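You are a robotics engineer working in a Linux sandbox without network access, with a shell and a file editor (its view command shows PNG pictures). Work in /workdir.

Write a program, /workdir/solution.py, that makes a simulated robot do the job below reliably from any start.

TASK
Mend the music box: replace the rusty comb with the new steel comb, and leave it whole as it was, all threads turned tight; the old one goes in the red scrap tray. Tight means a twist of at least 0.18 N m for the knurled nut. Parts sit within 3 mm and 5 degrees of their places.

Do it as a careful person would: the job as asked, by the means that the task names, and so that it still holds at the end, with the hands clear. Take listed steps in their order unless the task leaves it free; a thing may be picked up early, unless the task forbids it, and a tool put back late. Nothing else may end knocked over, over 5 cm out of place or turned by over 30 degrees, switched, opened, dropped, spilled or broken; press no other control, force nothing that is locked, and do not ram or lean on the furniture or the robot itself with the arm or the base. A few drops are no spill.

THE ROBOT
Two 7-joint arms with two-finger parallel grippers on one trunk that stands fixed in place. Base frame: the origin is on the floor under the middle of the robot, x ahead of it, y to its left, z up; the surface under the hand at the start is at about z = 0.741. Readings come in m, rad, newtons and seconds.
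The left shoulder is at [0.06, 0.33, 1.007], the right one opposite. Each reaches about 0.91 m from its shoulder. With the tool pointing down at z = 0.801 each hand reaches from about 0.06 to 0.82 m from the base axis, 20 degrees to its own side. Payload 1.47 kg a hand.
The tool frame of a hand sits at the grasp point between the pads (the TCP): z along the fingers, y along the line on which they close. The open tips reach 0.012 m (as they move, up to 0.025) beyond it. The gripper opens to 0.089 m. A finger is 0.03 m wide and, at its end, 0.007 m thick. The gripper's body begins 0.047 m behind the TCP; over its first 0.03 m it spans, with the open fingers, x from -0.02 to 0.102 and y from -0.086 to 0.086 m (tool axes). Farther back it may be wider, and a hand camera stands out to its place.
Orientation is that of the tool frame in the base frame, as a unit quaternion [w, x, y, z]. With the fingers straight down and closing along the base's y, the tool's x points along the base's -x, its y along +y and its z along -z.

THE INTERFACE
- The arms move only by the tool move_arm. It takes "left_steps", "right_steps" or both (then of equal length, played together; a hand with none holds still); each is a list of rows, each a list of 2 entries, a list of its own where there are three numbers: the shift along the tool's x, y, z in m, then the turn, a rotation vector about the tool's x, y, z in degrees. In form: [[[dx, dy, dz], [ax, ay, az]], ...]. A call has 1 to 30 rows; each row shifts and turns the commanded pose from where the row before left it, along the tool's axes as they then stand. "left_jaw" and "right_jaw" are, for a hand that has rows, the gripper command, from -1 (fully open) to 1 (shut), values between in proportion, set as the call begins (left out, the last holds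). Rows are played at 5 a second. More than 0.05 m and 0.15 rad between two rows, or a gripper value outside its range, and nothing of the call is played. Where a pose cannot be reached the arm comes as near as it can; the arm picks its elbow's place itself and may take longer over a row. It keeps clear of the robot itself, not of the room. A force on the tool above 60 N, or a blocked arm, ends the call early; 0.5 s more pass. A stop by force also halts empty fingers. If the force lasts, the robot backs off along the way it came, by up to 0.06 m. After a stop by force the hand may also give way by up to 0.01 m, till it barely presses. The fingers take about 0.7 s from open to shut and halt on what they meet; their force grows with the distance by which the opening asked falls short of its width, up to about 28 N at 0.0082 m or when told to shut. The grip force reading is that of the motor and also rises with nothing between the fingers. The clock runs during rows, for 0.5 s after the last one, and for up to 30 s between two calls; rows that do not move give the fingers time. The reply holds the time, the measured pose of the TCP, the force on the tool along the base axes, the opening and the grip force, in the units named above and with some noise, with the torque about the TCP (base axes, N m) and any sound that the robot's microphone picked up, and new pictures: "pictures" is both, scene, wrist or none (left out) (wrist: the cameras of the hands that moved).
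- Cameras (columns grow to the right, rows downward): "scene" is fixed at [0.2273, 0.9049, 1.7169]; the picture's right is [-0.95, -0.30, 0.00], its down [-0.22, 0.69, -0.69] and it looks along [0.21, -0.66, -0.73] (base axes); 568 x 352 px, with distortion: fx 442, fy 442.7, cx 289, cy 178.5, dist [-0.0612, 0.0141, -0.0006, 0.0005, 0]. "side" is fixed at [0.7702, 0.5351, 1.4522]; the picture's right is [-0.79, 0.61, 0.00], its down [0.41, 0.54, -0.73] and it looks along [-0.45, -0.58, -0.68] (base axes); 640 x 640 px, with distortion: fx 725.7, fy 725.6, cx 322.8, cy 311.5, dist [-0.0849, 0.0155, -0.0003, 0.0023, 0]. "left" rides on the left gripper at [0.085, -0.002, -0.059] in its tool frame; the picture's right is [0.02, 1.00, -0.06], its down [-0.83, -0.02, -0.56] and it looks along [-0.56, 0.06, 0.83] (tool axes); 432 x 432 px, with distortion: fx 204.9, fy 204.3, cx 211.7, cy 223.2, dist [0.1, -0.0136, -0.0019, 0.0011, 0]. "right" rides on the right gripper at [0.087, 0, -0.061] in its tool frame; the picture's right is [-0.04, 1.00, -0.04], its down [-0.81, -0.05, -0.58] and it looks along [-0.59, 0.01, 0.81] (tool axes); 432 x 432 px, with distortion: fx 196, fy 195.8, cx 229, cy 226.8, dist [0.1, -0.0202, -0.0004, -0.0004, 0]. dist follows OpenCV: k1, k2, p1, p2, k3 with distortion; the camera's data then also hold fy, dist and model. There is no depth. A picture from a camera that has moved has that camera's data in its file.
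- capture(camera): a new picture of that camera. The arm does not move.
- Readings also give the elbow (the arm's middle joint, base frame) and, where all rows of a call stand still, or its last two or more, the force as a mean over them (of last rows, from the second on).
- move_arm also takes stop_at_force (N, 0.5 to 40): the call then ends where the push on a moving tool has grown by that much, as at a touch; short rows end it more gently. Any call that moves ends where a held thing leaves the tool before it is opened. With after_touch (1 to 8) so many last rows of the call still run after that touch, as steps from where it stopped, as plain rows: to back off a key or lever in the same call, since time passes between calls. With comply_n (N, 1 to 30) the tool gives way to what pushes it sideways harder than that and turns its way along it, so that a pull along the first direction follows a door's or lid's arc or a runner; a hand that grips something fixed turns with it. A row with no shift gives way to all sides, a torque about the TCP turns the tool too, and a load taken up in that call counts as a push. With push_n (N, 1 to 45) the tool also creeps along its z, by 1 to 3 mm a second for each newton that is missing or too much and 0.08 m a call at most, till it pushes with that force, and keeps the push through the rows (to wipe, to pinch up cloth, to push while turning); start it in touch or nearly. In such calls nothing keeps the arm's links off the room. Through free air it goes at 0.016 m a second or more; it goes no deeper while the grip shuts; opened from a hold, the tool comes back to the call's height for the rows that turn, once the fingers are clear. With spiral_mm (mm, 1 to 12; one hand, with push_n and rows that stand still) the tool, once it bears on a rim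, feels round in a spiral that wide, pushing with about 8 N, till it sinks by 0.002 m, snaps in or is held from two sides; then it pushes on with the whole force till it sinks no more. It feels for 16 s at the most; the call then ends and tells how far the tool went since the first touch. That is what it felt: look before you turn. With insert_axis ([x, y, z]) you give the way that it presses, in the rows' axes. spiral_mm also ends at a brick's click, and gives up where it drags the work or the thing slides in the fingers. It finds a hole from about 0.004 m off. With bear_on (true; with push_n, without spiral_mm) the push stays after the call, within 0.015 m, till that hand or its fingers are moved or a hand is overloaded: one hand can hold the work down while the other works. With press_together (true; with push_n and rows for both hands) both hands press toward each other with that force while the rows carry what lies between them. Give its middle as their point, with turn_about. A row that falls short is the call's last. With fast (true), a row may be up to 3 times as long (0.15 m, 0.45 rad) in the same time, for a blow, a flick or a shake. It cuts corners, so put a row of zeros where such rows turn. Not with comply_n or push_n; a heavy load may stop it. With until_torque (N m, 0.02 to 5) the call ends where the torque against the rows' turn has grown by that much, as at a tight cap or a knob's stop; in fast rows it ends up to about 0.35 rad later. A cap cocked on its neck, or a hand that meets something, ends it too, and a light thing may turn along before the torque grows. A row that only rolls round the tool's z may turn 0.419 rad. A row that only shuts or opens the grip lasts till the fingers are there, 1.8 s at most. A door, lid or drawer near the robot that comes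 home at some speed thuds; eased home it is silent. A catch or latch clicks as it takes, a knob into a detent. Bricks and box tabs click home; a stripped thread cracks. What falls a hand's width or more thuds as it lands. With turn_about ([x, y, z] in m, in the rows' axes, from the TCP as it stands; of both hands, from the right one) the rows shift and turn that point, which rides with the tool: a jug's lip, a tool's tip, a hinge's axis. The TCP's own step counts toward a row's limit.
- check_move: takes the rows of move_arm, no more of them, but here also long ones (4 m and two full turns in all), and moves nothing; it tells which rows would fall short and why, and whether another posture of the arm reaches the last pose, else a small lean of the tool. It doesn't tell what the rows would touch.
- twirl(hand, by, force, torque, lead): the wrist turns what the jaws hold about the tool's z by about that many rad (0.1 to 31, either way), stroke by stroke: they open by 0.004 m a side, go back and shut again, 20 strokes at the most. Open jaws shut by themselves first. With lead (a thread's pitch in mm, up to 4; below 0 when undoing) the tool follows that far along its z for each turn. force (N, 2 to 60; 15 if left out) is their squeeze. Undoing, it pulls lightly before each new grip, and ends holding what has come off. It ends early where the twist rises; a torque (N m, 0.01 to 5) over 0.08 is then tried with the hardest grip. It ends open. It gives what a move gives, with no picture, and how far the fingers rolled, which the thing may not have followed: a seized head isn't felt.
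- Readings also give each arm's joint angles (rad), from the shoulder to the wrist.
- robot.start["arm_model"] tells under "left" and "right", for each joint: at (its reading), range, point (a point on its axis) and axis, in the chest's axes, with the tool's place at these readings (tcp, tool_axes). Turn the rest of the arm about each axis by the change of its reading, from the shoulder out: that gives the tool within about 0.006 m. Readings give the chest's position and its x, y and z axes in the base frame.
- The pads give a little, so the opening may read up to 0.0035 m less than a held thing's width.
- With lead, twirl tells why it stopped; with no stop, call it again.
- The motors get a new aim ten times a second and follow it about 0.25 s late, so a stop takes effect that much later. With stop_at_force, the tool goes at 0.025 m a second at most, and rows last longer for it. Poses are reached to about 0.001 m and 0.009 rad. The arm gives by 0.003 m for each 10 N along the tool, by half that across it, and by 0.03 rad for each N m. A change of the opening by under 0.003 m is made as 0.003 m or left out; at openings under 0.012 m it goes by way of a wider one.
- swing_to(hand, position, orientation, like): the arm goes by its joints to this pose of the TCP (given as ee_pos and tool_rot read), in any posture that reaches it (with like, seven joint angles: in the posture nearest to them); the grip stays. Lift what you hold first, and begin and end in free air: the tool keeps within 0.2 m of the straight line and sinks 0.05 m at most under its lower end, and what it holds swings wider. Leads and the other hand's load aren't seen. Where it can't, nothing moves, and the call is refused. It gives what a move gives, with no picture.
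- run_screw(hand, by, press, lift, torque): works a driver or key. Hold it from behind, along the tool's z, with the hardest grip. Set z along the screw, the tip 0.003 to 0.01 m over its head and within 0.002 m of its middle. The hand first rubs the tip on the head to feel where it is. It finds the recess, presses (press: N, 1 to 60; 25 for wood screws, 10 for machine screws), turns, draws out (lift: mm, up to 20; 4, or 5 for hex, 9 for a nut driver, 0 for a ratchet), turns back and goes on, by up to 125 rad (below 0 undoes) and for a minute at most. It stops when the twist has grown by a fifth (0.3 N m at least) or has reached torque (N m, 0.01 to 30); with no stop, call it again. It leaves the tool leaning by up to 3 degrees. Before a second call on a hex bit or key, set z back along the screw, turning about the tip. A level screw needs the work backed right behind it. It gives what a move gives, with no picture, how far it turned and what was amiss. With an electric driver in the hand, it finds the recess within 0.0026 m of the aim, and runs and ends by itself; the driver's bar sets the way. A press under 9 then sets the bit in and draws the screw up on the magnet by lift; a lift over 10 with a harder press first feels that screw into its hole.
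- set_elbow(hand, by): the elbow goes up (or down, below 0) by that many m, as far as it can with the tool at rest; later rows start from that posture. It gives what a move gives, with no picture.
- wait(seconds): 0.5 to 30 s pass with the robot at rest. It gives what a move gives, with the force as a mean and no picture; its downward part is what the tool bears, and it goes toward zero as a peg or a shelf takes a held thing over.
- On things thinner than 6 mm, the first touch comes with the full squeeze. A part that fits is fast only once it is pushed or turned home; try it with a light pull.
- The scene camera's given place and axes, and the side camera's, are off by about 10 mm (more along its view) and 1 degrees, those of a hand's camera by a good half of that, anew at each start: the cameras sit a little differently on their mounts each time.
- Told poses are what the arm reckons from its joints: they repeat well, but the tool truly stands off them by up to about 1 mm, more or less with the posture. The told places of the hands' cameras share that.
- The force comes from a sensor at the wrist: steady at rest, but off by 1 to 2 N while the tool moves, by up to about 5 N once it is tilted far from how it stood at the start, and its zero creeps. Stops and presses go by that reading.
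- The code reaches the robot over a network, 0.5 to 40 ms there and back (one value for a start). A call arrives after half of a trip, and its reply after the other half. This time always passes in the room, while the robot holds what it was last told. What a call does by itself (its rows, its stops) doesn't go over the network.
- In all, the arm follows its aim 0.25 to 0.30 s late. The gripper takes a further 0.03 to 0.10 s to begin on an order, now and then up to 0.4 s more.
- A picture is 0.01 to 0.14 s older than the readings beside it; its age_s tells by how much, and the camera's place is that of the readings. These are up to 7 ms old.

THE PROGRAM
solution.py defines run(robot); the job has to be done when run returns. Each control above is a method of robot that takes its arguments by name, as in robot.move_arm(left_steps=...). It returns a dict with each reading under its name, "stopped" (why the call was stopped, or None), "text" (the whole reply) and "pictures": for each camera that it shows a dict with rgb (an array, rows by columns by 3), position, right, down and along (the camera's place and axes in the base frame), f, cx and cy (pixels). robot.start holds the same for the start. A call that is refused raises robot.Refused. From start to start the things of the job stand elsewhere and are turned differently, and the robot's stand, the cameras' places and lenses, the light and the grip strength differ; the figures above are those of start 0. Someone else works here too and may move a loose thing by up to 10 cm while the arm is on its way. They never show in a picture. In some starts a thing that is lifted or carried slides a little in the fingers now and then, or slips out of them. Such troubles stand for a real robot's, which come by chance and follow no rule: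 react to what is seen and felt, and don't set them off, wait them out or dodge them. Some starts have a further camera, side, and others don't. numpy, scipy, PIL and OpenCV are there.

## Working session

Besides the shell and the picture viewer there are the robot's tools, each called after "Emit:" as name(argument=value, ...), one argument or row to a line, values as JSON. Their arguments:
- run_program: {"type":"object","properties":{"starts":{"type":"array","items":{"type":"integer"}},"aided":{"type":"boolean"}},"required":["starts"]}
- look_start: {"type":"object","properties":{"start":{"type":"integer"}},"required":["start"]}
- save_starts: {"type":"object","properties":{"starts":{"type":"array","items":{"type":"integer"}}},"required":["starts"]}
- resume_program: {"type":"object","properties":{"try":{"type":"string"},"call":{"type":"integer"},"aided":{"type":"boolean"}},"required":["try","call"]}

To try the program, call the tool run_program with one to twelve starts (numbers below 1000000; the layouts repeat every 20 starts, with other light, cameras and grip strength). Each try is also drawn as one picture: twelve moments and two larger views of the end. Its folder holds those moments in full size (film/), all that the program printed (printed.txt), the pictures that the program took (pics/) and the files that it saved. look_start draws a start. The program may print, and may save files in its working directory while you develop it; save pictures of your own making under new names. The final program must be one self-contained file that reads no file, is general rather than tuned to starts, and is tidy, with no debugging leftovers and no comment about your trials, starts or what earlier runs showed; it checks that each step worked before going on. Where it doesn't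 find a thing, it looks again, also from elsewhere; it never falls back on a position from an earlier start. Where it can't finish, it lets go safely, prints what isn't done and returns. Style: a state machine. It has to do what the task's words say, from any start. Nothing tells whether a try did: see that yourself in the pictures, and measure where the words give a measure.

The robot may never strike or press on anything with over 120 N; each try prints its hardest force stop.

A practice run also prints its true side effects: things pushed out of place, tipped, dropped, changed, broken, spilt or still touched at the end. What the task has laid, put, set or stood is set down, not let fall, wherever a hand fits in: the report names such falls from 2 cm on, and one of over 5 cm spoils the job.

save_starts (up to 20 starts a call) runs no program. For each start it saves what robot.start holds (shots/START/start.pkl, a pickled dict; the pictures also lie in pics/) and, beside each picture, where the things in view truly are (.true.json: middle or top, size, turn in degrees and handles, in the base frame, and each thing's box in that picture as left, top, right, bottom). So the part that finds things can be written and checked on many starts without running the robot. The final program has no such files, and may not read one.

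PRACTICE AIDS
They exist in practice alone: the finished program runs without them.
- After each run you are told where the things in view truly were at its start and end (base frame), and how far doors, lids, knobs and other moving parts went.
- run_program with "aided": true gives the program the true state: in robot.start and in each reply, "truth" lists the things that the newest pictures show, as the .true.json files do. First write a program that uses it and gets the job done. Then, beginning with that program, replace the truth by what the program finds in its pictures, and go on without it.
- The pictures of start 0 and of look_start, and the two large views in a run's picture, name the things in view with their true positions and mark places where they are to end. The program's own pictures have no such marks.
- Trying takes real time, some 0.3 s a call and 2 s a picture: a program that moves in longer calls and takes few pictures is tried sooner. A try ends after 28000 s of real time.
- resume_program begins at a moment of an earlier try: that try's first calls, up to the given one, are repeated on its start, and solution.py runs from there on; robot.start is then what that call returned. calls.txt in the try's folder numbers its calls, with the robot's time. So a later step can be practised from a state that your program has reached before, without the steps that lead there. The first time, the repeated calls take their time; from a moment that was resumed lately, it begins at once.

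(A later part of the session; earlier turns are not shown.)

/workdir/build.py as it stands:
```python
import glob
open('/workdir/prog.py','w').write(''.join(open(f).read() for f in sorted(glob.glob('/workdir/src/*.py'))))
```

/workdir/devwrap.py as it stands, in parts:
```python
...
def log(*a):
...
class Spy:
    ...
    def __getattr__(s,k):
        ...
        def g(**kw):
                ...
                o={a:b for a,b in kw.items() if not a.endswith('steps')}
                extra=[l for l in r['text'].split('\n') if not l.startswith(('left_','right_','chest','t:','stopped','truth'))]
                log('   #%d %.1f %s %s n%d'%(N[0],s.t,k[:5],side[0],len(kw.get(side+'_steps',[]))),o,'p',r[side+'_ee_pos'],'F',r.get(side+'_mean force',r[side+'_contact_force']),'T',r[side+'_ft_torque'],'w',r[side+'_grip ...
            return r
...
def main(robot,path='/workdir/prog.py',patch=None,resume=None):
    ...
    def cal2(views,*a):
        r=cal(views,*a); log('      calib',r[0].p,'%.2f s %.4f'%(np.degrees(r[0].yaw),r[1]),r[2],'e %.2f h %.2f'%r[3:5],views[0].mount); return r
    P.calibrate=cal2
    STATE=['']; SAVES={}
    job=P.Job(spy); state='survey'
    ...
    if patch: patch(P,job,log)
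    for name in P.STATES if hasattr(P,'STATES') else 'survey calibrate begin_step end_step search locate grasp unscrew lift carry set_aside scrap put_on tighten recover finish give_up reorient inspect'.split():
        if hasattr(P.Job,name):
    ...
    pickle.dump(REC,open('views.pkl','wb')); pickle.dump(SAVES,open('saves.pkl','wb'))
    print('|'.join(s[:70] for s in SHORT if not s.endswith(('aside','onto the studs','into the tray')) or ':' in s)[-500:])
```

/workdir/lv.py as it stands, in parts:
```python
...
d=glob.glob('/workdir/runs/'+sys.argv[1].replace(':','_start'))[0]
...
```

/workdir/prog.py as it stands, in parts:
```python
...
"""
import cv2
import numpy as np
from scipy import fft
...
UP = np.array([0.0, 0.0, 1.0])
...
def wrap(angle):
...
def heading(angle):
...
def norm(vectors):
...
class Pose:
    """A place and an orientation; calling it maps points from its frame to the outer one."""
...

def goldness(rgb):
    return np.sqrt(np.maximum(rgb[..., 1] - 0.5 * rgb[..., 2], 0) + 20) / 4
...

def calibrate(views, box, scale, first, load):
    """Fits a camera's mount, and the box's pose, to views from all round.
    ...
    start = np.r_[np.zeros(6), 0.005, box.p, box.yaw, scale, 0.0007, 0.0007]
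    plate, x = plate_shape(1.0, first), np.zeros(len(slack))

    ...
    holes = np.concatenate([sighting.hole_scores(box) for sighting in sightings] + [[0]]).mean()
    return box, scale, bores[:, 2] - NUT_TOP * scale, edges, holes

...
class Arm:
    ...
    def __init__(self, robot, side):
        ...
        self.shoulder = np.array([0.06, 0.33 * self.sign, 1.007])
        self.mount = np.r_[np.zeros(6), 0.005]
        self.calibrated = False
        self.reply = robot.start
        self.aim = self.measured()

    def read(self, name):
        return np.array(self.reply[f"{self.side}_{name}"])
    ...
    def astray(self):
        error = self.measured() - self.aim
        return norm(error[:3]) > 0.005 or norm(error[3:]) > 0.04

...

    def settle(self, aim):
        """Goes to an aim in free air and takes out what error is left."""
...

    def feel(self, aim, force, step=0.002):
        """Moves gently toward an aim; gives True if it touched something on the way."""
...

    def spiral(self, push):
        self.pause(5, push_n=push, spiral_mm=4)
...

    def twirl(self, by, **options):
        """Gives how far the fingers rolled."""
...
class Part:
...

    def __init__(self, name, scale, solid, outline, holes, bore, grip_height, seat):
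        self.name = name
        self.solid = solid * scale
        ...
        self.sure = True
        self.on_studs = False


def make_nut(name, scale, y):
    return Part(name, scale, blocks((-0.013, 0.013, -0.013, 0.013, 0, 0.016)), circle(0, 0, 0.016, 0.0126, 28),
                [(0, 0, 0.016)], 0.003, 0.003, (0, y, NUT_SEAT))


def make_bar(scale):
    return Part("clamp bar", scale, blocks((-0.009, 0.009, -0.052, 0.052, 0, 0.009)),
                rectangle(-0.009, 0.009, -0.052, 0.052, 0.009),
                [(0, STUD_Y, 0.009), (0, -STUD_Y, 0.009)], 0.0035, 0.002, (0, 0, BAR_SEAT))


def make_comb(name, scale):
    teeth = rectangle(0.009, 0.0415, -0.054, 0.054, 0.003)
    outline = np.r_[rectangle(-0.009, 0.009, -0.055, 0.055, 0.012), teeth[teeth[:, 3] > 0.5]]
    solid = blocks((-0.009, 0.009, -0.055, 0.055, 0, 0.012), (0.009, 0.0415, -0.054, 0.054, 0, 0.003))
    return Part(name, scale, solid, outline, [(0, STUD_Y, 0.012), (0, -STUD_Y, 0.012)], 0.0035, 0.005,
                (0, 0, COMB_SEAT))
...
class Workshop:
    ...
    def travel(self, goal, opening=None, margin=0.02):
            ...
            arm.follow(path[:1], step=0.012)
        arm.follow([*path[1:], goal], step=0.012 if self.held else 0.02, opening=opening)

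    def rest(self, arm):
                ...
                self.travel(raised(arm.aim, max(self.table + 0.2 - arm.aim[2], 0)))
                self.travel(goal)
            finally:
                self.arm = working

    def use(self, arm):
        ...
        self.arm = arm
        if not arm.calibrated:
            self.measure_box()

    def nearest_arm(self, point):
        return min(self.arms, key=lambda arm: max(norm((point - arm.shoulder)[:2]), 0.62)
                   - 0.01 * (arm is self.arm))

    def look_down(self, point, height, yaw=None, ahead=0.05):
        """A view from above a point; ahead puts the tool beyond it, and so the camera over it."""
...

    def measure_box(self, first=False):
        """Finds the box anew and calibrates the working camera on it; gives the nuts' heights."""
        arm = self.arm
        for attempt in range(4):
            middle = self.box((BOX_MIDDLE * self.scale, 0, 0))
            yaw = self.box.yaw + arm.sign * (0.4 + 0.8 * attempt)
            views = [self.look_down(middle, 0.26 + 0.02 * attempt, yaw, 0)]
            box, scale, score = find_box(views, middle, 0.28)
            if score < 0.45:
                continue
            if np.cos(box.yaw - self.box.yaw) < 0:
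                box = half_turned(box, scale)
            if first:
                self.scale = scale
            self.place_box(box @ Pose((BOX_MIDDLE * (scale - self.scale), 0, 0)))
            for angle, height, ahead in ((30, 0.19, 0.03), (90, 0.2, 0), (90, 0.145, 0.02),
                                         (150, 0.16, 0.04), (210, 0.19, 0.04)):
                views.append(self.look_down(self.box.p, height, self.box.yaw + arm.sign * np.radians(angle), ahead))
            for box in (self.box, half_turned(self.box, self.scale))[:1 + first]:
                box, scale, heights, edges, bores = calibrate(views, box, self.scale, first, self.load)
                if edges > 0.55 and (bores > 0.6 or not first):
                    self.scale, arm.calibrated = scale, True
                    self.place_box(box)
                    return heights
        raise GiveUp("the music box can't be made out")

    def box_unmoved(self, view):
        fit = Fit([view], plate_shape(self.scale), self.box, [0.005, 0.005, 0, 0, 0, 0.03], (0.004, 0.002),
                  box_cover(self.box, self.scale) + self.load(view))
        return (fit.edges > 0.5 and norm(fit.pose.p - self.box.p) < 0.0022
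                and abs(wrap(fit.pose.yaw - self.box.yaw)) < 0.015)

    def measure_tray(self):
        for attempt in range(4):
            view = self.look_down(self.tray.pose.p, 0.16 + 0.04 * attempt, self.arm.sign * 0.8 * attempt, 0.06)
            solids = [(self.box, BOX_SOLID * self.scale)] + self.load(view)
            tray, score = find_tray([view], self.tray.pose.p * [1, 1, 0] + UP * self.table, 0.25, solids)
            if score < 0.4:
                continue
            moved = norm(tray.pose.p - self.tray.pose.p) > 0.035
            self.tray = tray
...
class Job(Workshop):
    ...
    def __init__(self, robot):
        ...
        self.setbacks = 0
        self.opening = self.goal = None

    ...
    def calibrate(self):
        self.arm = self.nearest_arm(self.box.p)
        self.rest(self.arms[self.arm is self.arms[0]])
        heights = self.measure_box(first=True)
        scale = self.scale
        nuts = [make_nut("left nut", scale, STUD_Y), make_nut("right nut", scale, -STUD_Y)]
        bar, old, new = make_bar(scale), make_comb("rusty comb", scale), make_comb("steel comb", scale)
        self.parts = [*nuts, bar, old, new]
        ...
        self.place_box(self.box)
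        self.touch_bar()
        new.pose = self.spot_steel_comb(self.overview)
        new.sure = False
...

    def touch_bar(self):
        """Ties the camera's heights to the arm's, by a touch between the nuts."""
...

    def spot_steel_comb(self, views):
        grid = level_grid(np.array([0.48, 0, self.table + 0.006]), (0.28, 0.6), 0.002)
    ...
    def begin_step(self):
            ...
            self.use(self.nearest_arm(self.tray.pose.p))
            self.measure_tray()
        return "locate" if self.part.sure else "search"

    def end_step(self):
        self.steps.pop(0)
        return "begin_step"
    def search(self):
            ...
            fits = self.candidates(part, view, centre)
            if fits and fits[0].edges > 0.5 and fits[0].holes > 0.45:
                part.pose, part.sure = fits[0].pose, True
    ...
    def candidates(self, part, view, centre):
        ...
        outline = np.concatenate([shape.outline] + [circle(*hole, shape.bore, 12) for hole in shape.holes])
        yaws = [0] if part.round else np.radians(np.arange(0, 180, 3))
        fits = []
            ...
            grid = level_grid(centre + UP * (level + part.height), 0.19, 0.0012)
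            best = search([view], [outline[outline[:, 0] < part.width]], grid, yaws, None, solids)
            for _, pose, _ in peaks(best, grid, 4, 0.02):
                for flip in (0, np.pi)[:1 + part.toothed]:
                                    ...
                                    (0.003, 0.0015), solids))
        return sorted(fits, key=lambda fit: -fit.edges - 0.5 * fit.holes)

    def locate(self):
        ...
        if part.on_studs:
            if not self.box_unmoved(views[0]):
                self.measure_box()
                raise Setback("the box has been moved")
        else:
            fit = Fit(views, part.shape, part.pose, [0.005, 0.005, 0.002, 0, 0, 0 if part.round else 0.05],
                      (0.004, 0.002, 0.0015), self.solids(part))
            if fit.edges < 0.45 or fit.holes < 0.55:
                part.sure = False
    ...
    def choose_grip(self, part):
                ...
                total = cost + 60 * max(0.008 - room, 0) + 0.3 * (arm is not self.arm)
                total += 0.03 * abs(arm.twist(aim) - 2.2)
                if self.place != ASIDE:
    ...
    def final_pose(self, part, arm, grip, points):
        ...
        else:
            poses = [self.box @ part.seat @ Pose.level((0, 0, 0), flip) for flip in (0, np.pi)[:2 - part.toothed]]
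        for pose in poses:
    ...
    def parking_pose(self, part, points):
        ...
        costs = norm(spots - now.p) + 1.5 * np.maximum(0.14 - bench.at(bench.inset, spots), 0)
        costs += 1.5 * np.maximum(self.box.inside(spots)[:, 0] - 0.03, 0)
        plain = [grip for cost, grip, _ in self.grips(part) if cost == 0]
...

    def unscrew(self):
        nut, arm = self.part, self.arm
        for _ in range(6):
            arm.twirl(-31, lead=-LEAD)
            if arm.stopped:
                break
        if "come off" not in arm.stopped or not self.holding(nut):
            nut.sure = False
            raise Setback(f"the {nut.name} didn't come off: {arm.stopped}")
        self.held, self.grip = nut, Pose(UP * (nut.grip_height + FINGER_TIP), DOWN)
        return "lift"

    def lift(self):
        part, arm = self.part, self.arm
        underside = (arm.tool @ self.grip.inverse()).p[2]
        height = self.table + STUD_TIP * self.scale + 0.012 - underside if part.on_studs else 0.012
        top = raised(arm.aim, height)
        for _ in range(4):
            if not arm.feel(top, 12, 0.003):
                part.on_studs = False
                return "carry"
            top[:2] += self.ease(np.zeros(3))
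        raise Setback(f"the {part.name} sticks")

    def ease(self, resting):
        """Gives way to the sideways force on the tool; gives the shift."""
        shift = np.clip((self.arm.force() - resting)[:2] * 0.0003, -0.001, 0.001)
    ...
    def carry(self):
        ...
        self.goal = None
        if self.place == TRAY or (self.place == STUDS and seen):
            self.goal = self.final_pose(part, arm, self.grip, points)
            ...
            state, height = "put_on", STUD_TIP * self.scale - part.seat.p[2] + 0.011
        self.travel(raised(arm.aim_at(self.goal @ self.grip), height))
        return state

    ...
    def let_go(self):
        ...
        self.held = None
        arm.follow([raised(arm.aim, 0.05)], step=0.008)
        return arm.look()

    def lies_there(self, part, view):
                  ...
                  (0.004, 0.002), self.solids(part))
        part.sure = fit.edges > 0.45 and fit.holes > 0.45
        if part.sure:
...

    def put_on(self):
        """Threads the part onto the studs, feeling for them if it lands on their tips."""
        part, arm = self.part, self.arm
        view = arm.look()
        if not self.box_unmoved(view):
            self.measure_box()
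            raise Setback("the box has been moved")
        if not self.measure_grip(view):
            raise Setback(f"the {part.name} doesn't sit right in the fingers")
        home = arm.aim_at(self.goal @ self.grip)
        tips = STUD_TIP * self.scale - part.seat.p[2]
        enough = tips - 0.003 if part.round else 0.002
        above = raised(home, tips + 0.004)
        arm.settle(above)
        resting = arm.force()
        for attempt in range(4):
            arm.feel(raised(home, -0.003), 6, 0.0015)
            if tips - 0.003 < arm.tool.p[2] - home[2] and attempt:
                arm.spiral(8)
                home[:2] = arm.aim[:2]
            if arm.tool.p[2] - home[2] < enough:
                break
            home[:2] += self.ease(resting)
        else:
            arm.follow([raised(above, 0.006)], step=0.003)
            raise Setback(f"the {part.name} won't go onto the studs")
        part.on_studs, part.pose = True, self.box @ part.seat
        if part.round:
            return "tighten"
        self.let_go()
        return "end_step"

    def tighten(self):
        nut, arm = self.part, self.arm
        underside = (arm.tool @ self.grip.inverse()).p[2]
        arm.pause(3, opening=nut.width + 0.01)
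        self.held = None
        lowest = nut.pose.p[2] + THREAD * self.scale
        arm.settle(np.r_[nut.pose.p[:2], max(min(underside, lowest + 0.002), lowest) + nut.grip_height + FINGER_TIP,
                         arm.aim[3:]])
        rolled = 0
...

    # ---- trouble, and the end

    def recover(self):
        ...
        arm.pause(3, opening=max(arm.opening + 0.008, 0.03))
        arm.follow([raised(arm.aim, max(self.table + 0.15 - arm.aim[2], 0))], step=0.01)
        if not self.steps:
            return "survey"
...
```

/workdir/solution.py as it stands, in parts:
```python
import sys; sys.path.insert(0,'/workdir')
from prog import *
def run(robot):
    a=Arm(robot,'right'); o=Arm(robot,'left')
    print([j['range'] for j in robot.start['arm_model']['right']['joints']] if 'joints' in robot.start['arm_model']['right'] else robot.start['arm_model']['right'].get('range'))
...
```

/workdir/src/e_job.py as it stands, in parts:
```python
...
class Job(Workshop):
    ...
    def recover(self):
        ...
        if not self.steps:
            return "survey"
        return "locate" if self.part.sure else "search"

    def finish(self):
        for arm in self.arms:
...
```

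```bash
cd /workdir
cat > ed.py <<'EOF'
def edit(path,*pairs):
    s=open('/workdir/src/'+path).read()
    for a,b in pairs:
        if isinstance(a,tuple):
            i=s.index(a[0]); j=s.index(a[1],i+1) if a[1] else len(s); s=s[:i]+b+s[j:]
        else:
            assert s.count(a)==1,(s.count(a),a); s=s.replace(a,b)
    open('/workdir/src/'+path,'w').write(s)
EOF
python3 - <<'EOF'
from ed import edit
edit('c_arm.py',
("""        self.aim = self.measured()

    def read(""","""        self.posture = self.read("joint angles")
        self.aim = self.measured()

    def read("""),
("return norm(error[:3]) > 0.005 or norm(error[3:]) > 0.04","return norm(error[:3]) > 0.008 or norm(error[3:]) > 0.04"),
(("    def settle(self","    def feel("),'''    def glide(self, aims, step=0.02, opening=None):
        """Goes through free air, where what error is left shows how the commanded pose has drifted."""
        self.follow(aims, step, opening)
        error = self.measured() - self.aim
        self.aim = self.aim + 0.6 * error
        return error

    def settle(self, aim):
        for _ in range(3):
            error = self.glide([aim], 0.01)
            if norm(error[:3]) < 0.0008 and norm(error[3:]) < 0.01:
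                break

'''),
(("    def spiral(self","    def twirl("),'''    def unwind(self):
        """Brings the shoulder back to its first posture, where passing its dead point has wound it up."""
        if np.abs(self.read("joint angles") - self.posture)[[0, 2, 4]].max() > 1.2:
            like = [*self.posture[:6], self.read("joint angles")[6]]
            self.reply = self.robot.swing_to(hand=self.side, position=self.read("ee_pos").tolist(),
                                             orientation=self.read("tool_rot").tolist(), like=list(map(float, like)))
            self.aim = self.measured()

'''))
edit('d_world.py',
("def __init__(self, name, scale, solid, outline, holes, bore, grip_height, seat):\n        self.name = name","def __init__(self, name, metal, scale, solid, outline, holes, bore, grip_height, seat):\n        self.name, self.metal = name, metal"),
("""        self.on_studs = False

""",'''        self.on_studs = False

    def looks_right(self, view, pose):
        """Whether the colour at a pose is that of the part's metal; glare may be brass or steel."""
        points = pose(skin(self.solid * [0.7, 0.7, 1], 0.003))
        points = points[view.sees(points)]
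        if not len(points):
            return False
        red, green, blue = np.median(view.sample(view.project(points)[None])[0], 0) + 12
        if green > 245:
            return self.metal != "rust"
        return self.metal == ("brass" if green > 1.42 * blue and red < 1.38 * green else
                              "rust" if red > 1.28 * green else "steel")

    def borne_out(self, fit):
        return fit.edges > (0.3 if self.round else 0.47) and fit.holes > 0.45

'''),
("return Part(name, scale, blocks((-0.013, 0.013, -0.013, 0.013, 0, 0.016)), circle(0, 0, 0.016, 0.0126, 28),\n                [(0, 0, 0.016)]","return Part(name, \"brass\", scale, blocks((-0.013, 0.013, -0.013, 0.013, 0, 0.016)),\n                circle(0, 0, 0.016, 0.0126, 28), [(0, 0, 0.016)]"),
('Part("clamp bar", scale,','Part("clamp bar", "brass", scale,'),
("def make_comb(name, scale)","def make_comb(name, metal, scale)"),
("return Part(name, scale, solid,","return Part(name, metal, scale, solid,"))
edit('e_job.py',
("arm.follow([*path[1:], goal], step=0.012 if self.held else 0.02, opening=opening)","arm.glide([*path[1:], goal], 0.012 if self.held else 0.02, opening)"),
("                self.travel(goal)\n            finally","                self.travel(goal)\n                arm.unwind()\n            finally"),
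("""        if not arm.calibrated:
            self.measure_box()
""","""        if not arm.calibrated:
            self.measure_box()
"""),
(("    def nearest_arm(","    def look_down("),'''    def nearest_arm(self, point):
        return min(self.arms, key=lambda arm: norm((point - arm.shoulder)[:2]) - 0.12 * (arm is self.arm))

'''),
(("    def measure_box(","    def measure_tray("),'''    def measure_box(self, first=False):
        """Finds the box anew; a camera that isn't calibrated yet is calibrated on it."""
        arm = self.arm
        round_trip = ((30, 0.19, 0.03), (90, 0.2, 0), (90, 0.145, 0.02), (150, 0.16, 0.04), (210, 0.19, 0.04))
        for attempt in range(4):
            middle = self.box((BOX_MIDDLE * self.scale, 0, 0))
            yaw = self.box.yaw + arm.sign * (0.4 + 0.8 * attempt)
            views = [self.look_down(middle, 0.26 + 0.02 * attempt, yaw, 0)]
            box, scale, score = find_box(views, middle, 0.28)
            if score < 0.45:
                continue
            if np.cos(box.yaw - self.box.yaw) < 0:
                box = half_turned(box, scale)
            if first:
                self.scale = scale
            self.place_box(box @ Pose((BOX_MIDDLE * (scale - self.scale), 0, 0)))
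            for angle, height, ahead in round_trip:
                views.append(self.look_down(self.box.p, height, self.box.yaw + arm.sign * np.radians(angle), ahead))
            for box in (self.box, half_turned(self.box, self.scale))[:1 + first]:
                box, scale, edges, bores = calibrate(views, box, self.scale, first, not arm.calibrated, self.load)
                if edges > 0.55 and (bores > 0.6 or not first):
                    self.scale, arm.calibrated = scale, True
                    self.place_box(box)
                    return
        raise GiveUp("the music box can't be made out")

    def check_box(self, view):
        fit = Fit([view], plate_shape(self.scale), self.box, [0.005, 0.005, 0, 0, 0, 0.03], (0.005, 0.002),
                  box_cover(self.box, self.scale) + self.load(view))
        along, across = np.abs((fit.pose.p - self.box.p) @ view.tool.R[:, :2])
        if fit.edges < 0.45 or along > 0.0035 or across > 0.002 or abs(wrap(fit.pose.yaw - self.box.yaw)) > 0.018:
            self.measure_box()
            raise Setback("the box has been moved")

    def touch(self, point, yaw):
        """Feels with shut fingers for a level face at about a point; gives how much higher it is."""
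        arm = self.arm
        aim = arm.upright(point + UP * FINGER_TIP, yaw)
        self.travel(raised(aim, 0.045), opening=0.012)
        self.check_box(arm.look())
        if arm.feel(raised(aim, 0.012), 4, 0.004) or not arm.feel(raised(aim, -0.015), 3, 0.001):
            raise Setback("the fingers didn't feel what the camera saw")
        arm.pause(2)
        rise = arm.tool.p[2] - aim[2]
        arm.glide([raised(aim, 0.05)], 0.01)
        return rise

'''),
("0.16 + 0.04 * attempt, self.arm.sign * 0.8 * attempt, 0.06)","0.16 + 0.03 * attempt, self.arm.sign * 0.8 * attempt, 0.03)"),
("heights = self.measure_box(first=True)","self.measure_box(first=True)"),
('make_comb("rusty comb", scale), make_comb("steel comb", scale)','make_comb("rusty comb", "rust", scale), make_comb("steel comb", "steel", scale)'),
("        self.touch_bar()\n","""        rise = self.touch(self.box((0, 0, NUT_SEAT * scale)), self.box.yaw + self.arm.sign * np.pi / 2)
        self.arm.mount[:3] += self.arm.look().told.R.T @ UP * rise
        self.place_box(self.box.shifted(UP * rise))
        self.tray.pose.p[2] = self.table
"""),
(("    def touch_bar(","    def spot_steel_comb("),""),
("""            self.measure_tray()
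        return "locate" if""","""            self.measure_tray()
        elif self.part.metal == "steel":
            self.use(self.fitter)
            self.measure_box()
        return "locate" if"""),
("        self.arm = self.nearest_arm(self.box.p)\n","        self.arm = self.fitter = self.nearest_arm(self.box.p)\n"),
("self.opening = self.goal = None","self.overview = self.fitter = self.opening = self.goal = None"),
("if fits and fits[0].edges > 0.5 and fits[0].holes > 0.45:","if fits:"),
("""            best = search([view], [outline[outline[:, 0] < part.width]], grid, yaws, None, solids)
""","""            free = np.all([gap(other.pose, other.solid, grid) > 0.004 for other in self.parts
                           if other is not part and other.sure], 0)
            best = search([view], [outline[outline[:, 0] < part.width]], grid, yaws, None, solids, free)
"""),
("yaws = [0] if part.round else np.radians(np.arange(0, 180, 3))","yaws = [0] if part.round else part.pose.yaw + np.radians(np.arange(-90, 90, 3))"),
("        return sorted(fits, key=","        fits = [fit for fit in fits if part.borne_out(fit) and part.looks_right(view, fit.pose)]\n        return sorted(fits, key="),
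("""            if not self.box_unmoved(views[0]):
                self.measure_box()
                raise Setback("the box has been moved")
""","""            self.check_box(views[0])
"""),
("if fit.edges < 0.45 or fit.holes < 0.55:","if not part.borne_out(fit) or fit.holes < 0.55:"),
("total += 0.03 * abs(arm.twist(aim) - 2.2)","total += 0.03 * abs(arm.twist(aim) - 2.2) + 3 * max(-0.1 - arm.sign * aim[1], 0)"),
("poses = [self.box @ part.seat @ Pose.level((0, 0, 0), flip) for flip in (0, np.pi)[:2 - part.toothed]]","poses = [self.box @ part.seat]"),
("costs += 1.5 * np.maximum(self.box.inside(spots)[:, 0] - 0.03, 0)","costs += 1.5 * np.maximum(self.box.inside(spots)[:, 0] - 0.03, 0) + np.maximum(-arm.sign * spots[:, 1], 0)"),
(("    def unscrew(","    def lift("),'''    def unscrew(self):
        """Undoes the nut till a light pull lifts it."""
        nut, arm = self.part, self.arm
        rolled = 0
        for _ in range(12):
            rolled += arm.twirl(-16 if rolled < 25 else -6, lead=-LEAD)
            if "nothing" in arm.stopped:
                break
            if "come off" in arm.stopped or (arm.stopped or rolled > 25) and self.comes_up():
                self.held, self.grip = nut, Pose(UP * (nut.grip_height + FINGER_TIP), DOWN)
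                return "lift"
        nut.sure = False
        raise Setback(f"the {nut.name} didn't come off")

    def comes_up(self):
        arm = self.arm
        seated = arm.aim
        arm.pause(4, opening=0)
        resting = arm.force()
        if not arm.feel(raised(seated, 0.006), 7, 0.001) and resting[2] - arm.force()[2] < 3.5:
            return True
        arm.follow([seated], step=0.002)
        arm.pause(3, opening=self.opening)
        return False

'''),
("""        if self.place == TRAY or (self.place == STUDS and seen):""","""        if self.place == TRAY or (self.place == STUDS and seen):"""),
("""        self.travel(raised(arm.aim_at(self.goal @ self.grip), height))
        return state""","""        aim = raised(arm.aim_at(self.goal @ self.grip), height)
        if state == "put_on":
            aim[:3] -= heading(aim[3]) * (0.03 + heading(aim[3]) @ (aim[:3] - self.box.p))
        self.travel(aim)
        return state"""),
("part.sure = fit.edges > 0.45 and fit.holes > 0.45","part.sure = part.borne_out(fit)"),
("arm.follow([raised(arm.aim, 0.05)], step=0.008)\n        return arm.look()","arm.glide([raised(arm.aim, 0.05)], 0.008)\n        return arm.look()"),
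(("    def put_on(","    # ---- trouble"),'''    def put_on(self):
        """Threads the part onto the studs, feeling for them if it lands on their tips."""
        part, arm = self.part, self.arm
        self.check_box(arm.look())
        tips = STUD_TIP * self.scale - part.seat.p[2]
        arm.glide([raised(arm.aim_at(self.goal @ self.grip), tips + 0.011)], 0.012)
        if not self.measure_grip(arm.look()):
            raise Setback(f"the {part.name} doesn't sit right in the fingers")
        home = arm.aim_at(self.goal @ self.grip)
        arm.settle(raised(home, tips + 0.004))
        resting = arm.force()
        for _ in range(5):
            arm.feel(np.r_[arm.aim[:2], home[2] - 0.004, home[3:]], 6, 0.0015)
            height = arm.tool.p[2] - home[2]
            if height < (tips - 0.0045 if part.round else 0.0025):
                part.on_studs, part.pose = True, self.box @ part.seat
                if part.round:
                    self.ease(resting)
                    return "tighten"
                self.let_go()
                return "end_step"
            if height > tips - 0.0045 and not self.grope(resting):
                break
            self.ease(resting)
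        arm.follow([np.r_[arm.aim[:2], home[2] + tips + 0.011, home[3:]]], step=0.003)
        self.measure_box()
        raise Setback(f"the {part.name} won't go onto the studs")

    def grope(self, resting):
        """Slides the part round on the studs' tips under a light push; gives True once it sinks."""
        arm = self.arm
        pressed, level = raised(arm.aim, -0.0025), arm.tool.p[2]
        for radius, count in ((0, 1), (0.0012, 6), (0.0024, 10)):
            for offset in circle(0, 0, 0, radius, count)[:, :3]:
                arm.follow([pressed + np.r_[offset, 0, 0, 0]], step=0.001)
                if arm.force()[2] - resting[2] < 2.5 and arm.tool.p[2] < level - 0.0012:
                    return True
        return False

    def tighten(self):
        """Runs the nut down till it takes the torque, and feels that it has reached its seat."""
        nut, arm = self.part, self.arm
        x, y, _ = (arm.tool @ self.grip.inverse()).p
        arm.pause(3, opening=nut.width + 0.01)
        self.held = None
        arm.settle(np.r_[x, y, nut.pose.p[2] + THREAD * self.scale + nut.grip_height + FINGER_TIP, arm.aim[3], 0, 0])
        rolled = 0
        while rolled < 55 and not (rolled and arm.stopped):
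            rolled += 0.01 + arm.twirl(16, lead=LEAD if rolled < 40 else 0.1, torque=TORQUE)
        slipped = re.search(r"slip, at about ([\\d.]+)", arm.stopped)
        tight = "rose to the torque" in arm.stopped or (slipped and float(slipped[1]) > 0.21)
        arm.glide([raised(arm.aim, 0.04)], 0.008)
        rise = self.touch(nut.pose((0, 0, nut.height)), self.box.yaw + arm.sign * np.pi / 2)
        if not tight or abs(rise) > 0.0025:
            nut.sure = rise > -0.0025
            raise Setback(f"the {nut.name} isn't tight on its seat")
        return "end_step"

'''),
("""        arm.follow([raised(arm.aim, max(self.table + 0.15 - arm.aim[2], 0))], step=0.01)
""","""        arm.glide([raised(arm.aim, max(self.table + 0.15 - arm.aim[2], 0))], 0.01)
        if self.setbacks > 1:
            self.rest(arm)
"""))
edit('a_geom.py',("import cv2\n","import re\n\nimport cv2\n"))
edit('b_vision.py',
(("def calibrate(","    plate, x = plate_shape"),'''def calibrate(views, box, scale, first, with_mount, load):
    """Fits the box's pose, and with_mount the camera's mount, to views from all round.

    The first time the nuts are still on: their bores count too, and the box's height and
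    scale are fitted. The mount changes in place. Gives the box's pose and scale, and how
    well the edges (in the worst view) and the bores agree.
    """
    mount = views[0].mount
    slack = np.r_[np.array([0.006] * 3 + [0.01] * 3 + [0.005]) * with_mount,
                  0.02, 0.02, 0.02 * first, 0.1, 0.05 * first, 0.0015, 0.0015]
    start = np.r_[PLAIN_MOUNT if with_mount else mount, box.p, box.yaw, scale, 0.0007, 0.0007]
'''),
("return box, scale, bores[:, 2] - NUT_TOP * scale, edges, holes","return box, scale, edges, holes"),
("def goldness(","PLAIN_MOUNT = np.array([0, 0, 0, 0, 0, 0, 0.005])\n\n\ndef goldness("))
edit('c_arm.py',("np.r_[np.zeros(6), 0.005]","PLAIN_MOUNT.copy()"))
s=open('devwrap.py').read()
s=s.replace("r[2],'e %.2f h %.2f'%r[3:5]","'e %.2f h %.2f'%r[2:4]")
s=s.replace("'j7',r[side+'_joint angles'][6]","'j',np.round(r[side+'_joint angles'],1)[[0,1,2,6]]").replace("'stopped','truth'))]","'stopped','truth','left joints','right joints'))]")
s=s.replace("if not s.endswith(('aside','onto the studs','into the tray')) or ':' in s)[-500:]","if not s.endswith(('aside','onto the studs','into the tray')) or ':' in s)[-150:]")
open('devwrap.py','w').write(s)
open('dev_solution.py','w').write("import sys; sys.path.insert(0,'/workdir')\nimport devwrap\ndef run(robot): devwrap.main(robot)\n")
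EOF
python3 build.py && python3 -c "import prog" && cp dev_solution.py solution.py; python3 -m pyflakes prog.py 2>&1 | head
```

```text
python3.13: No module named pyflakes
```

```bash
cd /workdir && python3 - <<'EOF'
from ed import edit
edit('e_job.py',
('"""Runs the nut down till it takes the torque, and feels that it has reached its seat."""','"""Runs the nut down till it takes the torque."""'),
(("        tight = \"rose to","    # ---- trouble"),'''        nut.tight = "rose to the torque" in arm.stopped or bool(slipped and float(slipped[1]) > 0.21)
        arm.glide([raised(arm.aim, 0.04)], 0.008)
        return "check_nut"

    def check_nut(self):
        """A cocked nut takes the torque too, but it stands proud of its seat."""
        nut = self.part
        rise = self.touch(nut.pose((0, 0, nut.height)), self.box.yaw + self.arm.sign * np.pi / 2)
        if not nut.tight or abs(rise) > 0.0025:
            nut.tight, nut.sure = False, rise > -0.0025
            raise Setback(f"the {nut.name} isn't tight on its seat")
        return "end_step"

'''),
("""            return "survey"
""","""            return "survey"
        if self.part.tight:
            return "check_nut"
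"""))
edit('d_world.py',("        self.on_studs = False\n","        self.on_studs = self.tight = False\n"))
s=open('devwrap.py').read()
s=s.replace("reorient inspect","reorient inspect check_nut")
s=s.replace("    STATE=['']; SAVES={}","""    touch=P.Workshop.touch
    def touch2(*a):
        r=touch(*a); log('NOTE rise %.1f'%(r*1e3)); return r
    P.Workshop.touch=touch2
    grope=P.Job.grope
    def grope2(j,*a):
        n=N[0]; r=grope(j,*a); log('NOTE grope',r,(N[0]-n)//2); return r
    P.Job.grope=grope2
    STATE=['']; SAVES={}""")
open('devwrap.py','w').write(s)
EOF
python3 build.py && python3 -c "import prog"
```

```text
(no output)
```

Emit:
run_program(
  starts=[0,21,22,23,25,26,27,31,32,36,38,39],
  aided=true,
)

```text
start 0: the program ran to its end; ended at 1114 s after 244 calls; force stops 0; side effects: none; picture: runs/011_start0/film.png
truly, at the start (base frame, m): cylinder music box middle [0.435, 0.052, 0.787], turned -74.0 degrees; steel comb middle [0.318, 0.243, 0.747], turned -75.0 degrees; brass clamp bar middle [0.405, 0.044, 0.815], turned -74.0 degrees; knurled nut middle [0.395, 0.078, 0.829], turned 66.0 degrees; knurled nut middle [0.415, 0.009, 0.83], turned -101.0 degrees; rusty comb middle [0.421, 0.048, 0.803], turned -74.0 degrees; red scrap tray top [0.442, -0.266, 0.745], turned -87.0 degrees; red scrap tray middle [0.442, -0.266, 0.751], turned -87.0 degrees; leaflet middle [0.713, -0.015, 0.87], turned -103.0 degrees
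truly, at the end (base frame, m): cylinder music box middle [0.435, 0.053, 0.787], turned -74.0 degrees; steel comb middle [0.421, 0.048, 0.803], turned -74.0 degrees; brass clamp bar middle [0.405, 0.043, 0.815], turned -74.0 degrees; knurled nut middle [0.394, 0.079, 0.828], turned 95.0 degrees; knurled nut middle [0.414, 0.009, 0.828], turned -31.0 degrees; rusty comb middle [0.447, -0.267, 0.751], turned -87.0 degrees; red scrap tray top [0.442, -0.266, 0.745], turned -87.0 degrees; red scrap tray middle [0.442, -0.266, 0.751], turned -87.0 degrees; grooved post middle [0.321, -0.787, 0.783], turned -91.0 degrees
The music box is mended.

start 21: the program ran to its end; ended at 1141 s after 256 calls; force stops 0; side effects: none; picture: runs/011_start21/film.png
truly, at the start (base frame, m): cylinder music box middle [0.357, 0.003, 0.785], turned -106.0 degrees; steel comb middle [0.541, 0.128, 0.748], turned 25.0 degrees; brass clamp bar middle [0.328, 0.011, 0.811], turned -106.0 degrees; knurled nut middle [0.338, 0.044, 0.826], turned 168.0 degrees; knurled nut middle [0.319, -0.021, 0.824], turned -106.0 degrees; rusty comb middle [0.344, 0.007, 0.801], turned -106.0 degrees; red scrap tray top [0.436, -0.254, 0.746], turned -98.0 degrees; red scrap tray middle [0.436, -0.254, 0.753], turned -98.0 degrees; leaflet middle [0.738, -0.007, 0.884], turned -99.0 degrees
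truly, at the end (base frame, m): cylinder music box middle [0.356, 0.003, 0.785], turned -107.0 degrees; steel comb middle [0.343, 0.006, 0.801], turned -107.0 degrees; brass clamp bar middle [0.328, 0.011, 0.811], turned -107.0 degrees; knurled nut middle [0.337, 0.044, 0.824], turned -19.0 degrees; knurled nut middle [0.318, -0.021, 0.824], turned -150.0 degrees; rusty comb middle [0.443, -0.254, 0.752], turned -98.0 degrees; red scrap tray top [0.436, -0.254, 0.746], turned -98.0 degrees; red scrap tray middle [0.436, -0.254, 0.753], turned -98.0 degrees
The music box is mended.

start 22: the program ran to its end; ended at 875 s after 230 calls; force stops 0; side effects: none; picture: runs/011_start22/film.png
truly, at the start (base frame, m): cylinder music box middle [0.547, -0.005, 0.789], turned -60.0 degrees; steel comb middle [0.526, 0.273, 0.753], turned 34.0 degrees; brass clamp bar middle [0.522, -0.019, 0.813], turned -60.0 degrees; knurled nut middle [0.507, 0.009, 0.825], turned 150.0 degrees; knurled nut middle [0.538, -0.047, 0.825], turned -60.0 degrees; rusty comb middle [0.536, -0.011, 0.803], turned -60.0 degrees; red scrap tray top [0.586, -0.297, 0.751], turned -71.0 degrees; leaflet middle [0.785, 0.054, 0.89], turned -82.0 degrees; red scrap tray middle [0.586, -0.297, 0.758], turned -71.0 degrees
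truly, at the end (base frame, m): cylinder music box middle [0.547, -0.005, 0.789], turned -60.0 degrees; steel comb middle [0.562, -0.03, 0.8], turned -63.0 degrees; brass clamp bar middle [0.476, -0.13, 0.752], turned -61.0 degrees; knurled nut middle [0.445, 0.14, 0.755], turned 50.0 degrees; knurled nut middle [0.431, -0.042, 0.755], turned 23.0 degrees; rusty comb middle [0.592, -0.295, 0.757], turned -71.0 degrees; red scrap tray top [0.586, -0.297, 0.751], turned -71.0 degrees; red scrap tray middle [0.586, -0.297, 0.758], turned -71.0 degrees
ool; th|locate: the steel comb isn't where it was|the steel comb isn't in sight|Not done: steel comb onto the studs, clamp bar onto the studs, left nu

start 23: the program ran to its end; ended at 598 s after 120 calls; force stops 0; side effects: none; picture: runs/011_start23/film.png
truly, at the start (base frame, m): cylinder music box middle [0.485, 0.035, 0.791], turned -88.0 degrees; steel comb middle [0.565, 0.326, 0.751], turned -80.0 degrees; brass clamp bar middle [0.452, 0.033, 0.819], turned -88.0 degrees; knurled nut middle [0.451, 0.07, 0.833], turned 161.0 degrees; knurled nut middle [0.454, -0.003, 0.833], turned -88.0 degrees; rusty comb middle [0.47, 0.034, 0.808], turned -88.0 degrees; red scrap tray top [0.418, -0.309, 0.748], turned -83.0 degrees; red scrap tray middle [0.418, -0.309, 0.755], turned -83.0 degrees; leaflet middle [0.73, -0.026, 0.876], turned -93.0 degrees
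truly, at the end (base frame, m): cylinder music box middle [0.484, 0.035, 0.791], turned -88.0 degrees; steel comb middle [0.565, 0.326, 0.751], turned -80.0 degrees; brass clamp bar middle [0.35, 0.066, 0.754], turned -44.0 degrees; knurled nut middle [0.35, 0.034, 0.753], turned -17.0 degrees; knurled nut middle [0.356, -0.04, 0.753], turned -19.0 degrees; rusty comb middle [0.469, 0.034, 0.808], turned -88.0 degrees; red scrap tray top [0.418, -0.309, 0.748], turned -83.0 degrees; red scrap tray middle [0.418, -0.309, 0.755], turned -83.0 degrees
w 7 (left hand): the held thing left the tool; the|the clamp bar isn't in sight|Not done: clamp bar aside, rusty comb into the tray, steel comb onto t

start 25: the program ran to its end; ended at 1090 s after 269 calls; force stops 0; side effects: none; picture: runs/011_start25/film.png
truly, at the start (base frame, m): cylinder music box middle [0.417, -0.021, 0.783], turned -25.0 degrees; steel comb middle [0.462, 0.202, 0.743], turned 179.0 degrees; brass clamp bar middle [0.404, -0.05, 0.811], turned -25.0 degrees; knurled nut middle [0.372, -0.035, 0.824], turned -25.0 degrees; knurled nut middle [0.437, -0.065, 0.824], turned -25.0 degrees; rusty comb middle [0.411, -0.035, 0.799], turned -25.0 degrees; red scrap tray top [0.452, -0.303, 0.741], turned -95.0 degrees; leaflet middle [0.684, 0.052, 0.86], turned -89.0 degrees; red scrap tray middle [0.452, -0.303, 0.748], turned -95.0 degrees
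truly, at the end (base frame, m): cylinder music box middle [0.416, -0.022, 0.783], turned -25.0 degrees; steel comb middle [0.411, -0.035, 0.799], turned -26.0 degrees; brass clamp bar middle [0.402, -0.051, 0.81], turned -25.0 degrees; knurled nut middle [0.37, -0.035, 0.824], turned 65.0 degrees; knurled nut middle [0.435, -0.066, 0.824], turned -105.0 degrees; rusty comb middle [0.458, -0.303, 0.747], turned -95.0 degrees; red scrap tray top [0.452, -0.303, 0.741], turned -95.0 degrees; red scrap tray middle [0.452, -0.303, 0.748], turned -95.0 degrees
carry: stopped in row 9 (left hand): the held thing left the tool; the|The music box is mended.

start 26: the program ran to its end; ended at 1184 s after 257 calls; force stops 0; side effects: none; picture: runs/011_start26/film.png
truly, at the start (base frame, m): cylinder music box middle [0.313, 0.06, 0.772], turned -91.0 degrees; steel comb middle [0.498, 0.06, 0.736], turned -15.0 degrees; brass clamp bar middle [0.284, 0.06, 0.798], turned -91.0 degrees; knurled nut middle [0.284, 0.093, 0.81], turned -91.0 degrees; knurled nut middle [0.283, 0.027, 0.811], turned 157.0 degrees; rusty comb middle [0.3, 0.06, 0.788], turned -91.0 degrees; red scrap tray top [0.401, -0.296, 0.734], turned -102.0 degrees; red scrap tray middle [0.401, -0.296, 0.742], turned -102.0 degrees; leaflet middle [0.719, -0.001, 0.863], turned -103.0 degrees
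truly, at the end (base frame, m): cylinder music box middle [0.312, 0.06, 0.772], turned -91.0 degrees; steel comb middle [0.3, 0.06, 0.788], turned -91.0 degrees; brass clamp bar middle [0.283, 0.06, 0.798], turned -91.0 degrees; knurled nut middle [0.284, 0.094, 0.81], turned 118.0 degrees; knurled nut middle [0.283, 0.027, 0.81], turned -6.0 degrees; rusty comb middle [0.407, -0.298, 0.74], turned -102.0 degrees; red scrap tray top [0.401, -0.296, 0.734], turned -102.0 degrees; red scrap tray middle [0.401, -0.296, 0.742], turned -102.0 degrees
The music box is mended.

start 27: the program ran to its end; ended at 1062 s after 265 calls; force stops 0; side effects: none; picture: runs/011_start27/film.png
truly, at the start (base frame, m): cylinder music box middle [0.442, 0.107, 0.785], turned -69.0 degrees; steel comb middle [0.596, 0.231, 0.746], turned -72.0 degrees; brass clamp bar middle [0.413, 0.096, 0.812], turned -69.0 degrees; knurled nut middle [0.4, 0.129, 0.826], turned 131.0 degrees; knurled nut middle [0.425, 0.063, 0.824], turned -69.0 degrees; rusty comb middle [0.428, 0.102, 0.801], turned -69.0 degrees; red scrap tray top [0.55, -0.194, 0.744], turned -97.0 degrees; red scrap tray middle [0.55, -0.194, 0.75], turned -97.0 degrees
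truly, at the end (base frame, m): cylinder music box middle [0.442, 0.107, 0.785], turned -70.0 degrees; steel comb middle [0.429, 0.102, 0.801], turned -69.0 degrees; brass clamp bar middle [0.414, 0.096, 0.812], turned -70.0 degrees; knurled nut middle [0.4, 0.129, 0.824], turned 24.0 degrees; knurled nut middle [0.425, 0.063, 0.824], turned 161.0 degrees; rusty comb middle [0.555, -0.194, 0.75], turned -97.0 degrees; red scrap tray top [0.55, -0.194, 0.744], turned -97.0 degrees; red scrap tray middle [0.55, -0.194, 0.75], turned -97.0 degrees
The music box is mended.

start 31: the program ran to its end; ended at 1256 s after 277 calls; force stops 0; side effects: none; picture: runs/011_start31/film.png
truly, at the start (base frame, m): cylinder music box middle [0.552, -0.121, 0.785], turned -138.0 degrees; steel comb middle [0.457, 0.284, 0.746], turned 121.0 degrees; brass clamp bar middle [0.531, -0.098, 0.812], turned -138.0 degrees; knurled nut middle [0.557, -0.074, 0.825], turned -138.0 degrees; knurled nut middle [0.505, -0.122, 0.826], turned 74.0 degrees; rusty comb middle [0.543, -0.11, 0.801], turned -138.0 degrees; red scrap tray top [0.58, -0.355, 0.744], turned -90.0 degrees; red scrap tray middle [0.58, -0.355, 0.751], turned -90.0 degrees
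truly, at the end (base frame, m): cylinder music box middle [0.552, -0.12, 0.785], turned -138.0 degrees; steel comb middle [0.543, -0.11, 0.801], turned -138.0 degrees; brass clamp bar middle [0.531, -0.098, 0.812], turned -138.0 degrees; knurled nut middle [0.557, -0.074, 0.824], turned 39.0 degrees; knurled nut middle [0.505, -0.121, 0.824], turned -20.0 degrees; rusty comb middle [0.586, -0.354, 0.75], turned -90.0 degrees; red scrap tray top [0.58, -0.355, 0.744], turned -90.0 degrees; red scrap tray middle [0.58, -0.355, 0.751], turned -90.0 degrees; black key middle [0.457, 0.697, 0.753], turned -87.0 degrees
The music box is mended.

start 32: the program ran to its end; ended at 1121 s after 256 calls; force stops 0; side effects: none; picture: runs/011_start32/film.png
truly, at the start (base frame, m): cylinder music box middle [0.57, 0.13, 0.783], turned -111.0 degrees; steel comb middle [0.606, 0.398, 0.745], turned -59.0 degrees; brass clamp bar middle [0.541, 0.14, 0.81], turned -111.0 degrees; knurled nut middle [0.553, 0.173, 0.824], turned -136.0 degrees; knurled nut middle [0.529, 0.108, 0.825], turned -102.0 degrees; rusty comb middle [0.556, 0.135, 0.799], turned -111.0 degrees; red scrap tray top [0.549, -0.157, 0.743], turned -88.0 degrees; red scrap tray middle [0.549, -0.157, 0.749], turned -88.0 degrees
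truly, at the end (base frame, m): cylinder music box middle [0.569, 0.13, 0.783], turned -111.0 degrees; steel comb middle [0.556, 0.134, 0.799], turned -111.0 degrees; brass clamp bar middle [0.541, 0.14, 0.81], turned -110.0 degrees; knurled nut middle [0.553, 0.173, 0.823], turned 172.0 degrees; knurled nut middle [0.528, 0.108, 0.823], turned 52.0 degrees; rusty comb middle [0.556, -0.157, 0.749], turned -89.0 degrees; red scrap tray top [0.55, -0.157, 0.743], turned -88.0 degrees; grooved post middle [0.43, -0.716, 0.781], turned -92.0 degrees; grooved post middle [0.505, -0.72, 0.781], turned -97.0 degrees
The music box is mended.

start 36: the program ran to its end; ended at 1015 s after 241 calls; force stops 0; side effects: none; picture: runs/011_start36/film.png
truly, at the start (base frame, m): cylinder music box middle [0.592, 0.078, 0.794], turned -89.0 degrees; steel comb middle [0.652, 0.294, 0.754], turned 50.0 degrees; brass clamp bar middle [0.56, 0.077, 0.822], turned -89.0 degrees; knurled nut middle [0.56, 0.114, 0.836], turned -22.0 degrees; knurled nut middle [0.561, 0.041, 0.836], turned -31.0 degrees; rusty comb middle [0.577, 0.078, 0.811], turned -89.0 degrees; red scrap tray top [0.511, -0.26, 0.752], turned -82.0 degrees; red scrap tray middle [0.511, -0.26, 0.76], turned -82.0 degrees
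truly, at the end (base frame, m): cylinder music box middle [0.591, 0.078, 0.794], turned -89.0 degrees; steel comb middle [0.577, 0.078, 0.811], turned -90.0 degrees; brass clamp bar middle [0.56, 0.078, 0.822], turned -89.0 degrees; knurled nut middle [0.559, 0.114, 0.835], turned 22.0 degrees; knurled nut middle [0.559, 0.042, 0.835], turned 141.0 degrees; rusty comb middle [0.515, -0.26, 0.759], turned -82.0 degrees; red scrap tray top [0.511, -0.26, 0.752], turned -82.0 degrees; red scrap tray middle [0.511, -0.26, 0.76], turned -82.0 degrees
The music box is mended.

start 38: the program ran to its end; ended at 1331 s after 273 calls; force stops 0; side effects: none; picture: runs/011_start38/film.png
truly, at the start (base frame, m): cylinder music box middle [0.45, 0.129, 0.79], turned -50.0 degrees; steel comb middle [0.466, 0.447, 0.752], turned 88.0 degrees; brass clamp bar middle [0.427, 0.109, 0.816], turned -50.0 degrees; knurled nut middle [0.405, 0.135, 0.829], turned 94.0 degrees; knurled nut middle [0.449, 0.083, 0.828], turned -50.0 degrees; rusty comb middle [0.439, 0.12, 0.805], turned -50.0 degrees; red scrap tray top [0.507, -0.17, 0.75], turned -75.0 degrees; red scrap tray middle [0.507, -0.17, 0.757], turned -75.0 degrees; leaflet middle [0.711, 0.203, 0.89], turned -89.0 degrees
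truly, at the end (base frame, m): cylinder music box middle [0.45, 0.129, 0.79], turned -50.0 degrees; steel comb middle [0.439, 0.12, 0.805], turned -50.0 degrees; brass clamp bar middle [0.427, 0.109, 0.816], turned -50.0 degrees; knurled nut middle [0.405, 0.136, 0.828], turned -133.0 degrees; knurled nut middle [0.448, 0.084, 0.828], turned -46.0 degrees; rusty comb middle [0.512, -0.168, 0.756], turned -75.0 degrees; red scrap tray top [0.507, -0.17, 0.75], turned -75.0 degrees; grooved post middle [0.455, -0.703, 0.785], turned -83.0 degrees; red scrap tray middle [0.507, -0.17, 0.757], turned -75.0 degrees; grooved post middle [0.53, -0.695, 0.785], turned -88.0 degrees
The music box is mended.

start 39: the program ran to its end; ended at 1159 s after 273 calls; force stops 0; side effects: none; picture: runs/011_start39/film.png
truly, at the start (base frame, m): cylinder music box middle [0.449, 0.187, 0.775], turned -84.0 degrees; steel comb middle [0.442, 0.397, 0.739], turned -143.0 degrees; brass clamp bar middle [0.42, 0.184, 0.801], turned -84.0 degrees; knurled nut middle [0.417, 0.217, 0.814], turned -132.0 degrees; knurled nut middle [0.423, 0.151, 0.813], turned -84.0 degrees; rusty comb middle [0.436, 0.185, 0.791], turned -84.0 degrees; red scrap tray top [0.489, -0.208, 0.737], turned -87.0 degrees; red scrap tray middle [0.489, -0.208, 0.744], turned -87.0 degrees; leaflet middle [0.746, 0.074, 0.858], turned -95.0 degrees; black key middle [0.391, 0.831, 0.746], turned -85.0 degrees
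truly, at the end (base frame, m): cylinder music box middle [0.448, 0.187, 0.775], turned -84.0 degrees; steel comb middle [0.435, 0.185, 0.791], turned -84.0 degrees; brass clamp bar middle [0.419, 0.183, 0.801], turned -84.0 degrees; knurled nut middle [0.415, 0.217, 0.813], turned 83.0 degrees; knurled nut middle [0.422, 0.151, 0.813], turned -136.0 degrees; rusty comb middle [0.496, -0.208, 0.743], turned -87.0 degrees; red scrap tray top [0.489, -0.208, 0.737], turned -87.0 degrees; red scrap tray middle [0.489, -0.208, 0.744], turned -87.0 degrees; grooved post middle [0.404, -0.739, 0.773], turned -87.0 degrees; grooved post middle [0.479, -0.735, 0.773], turned -92.0 degrees
The music box is mended.
```

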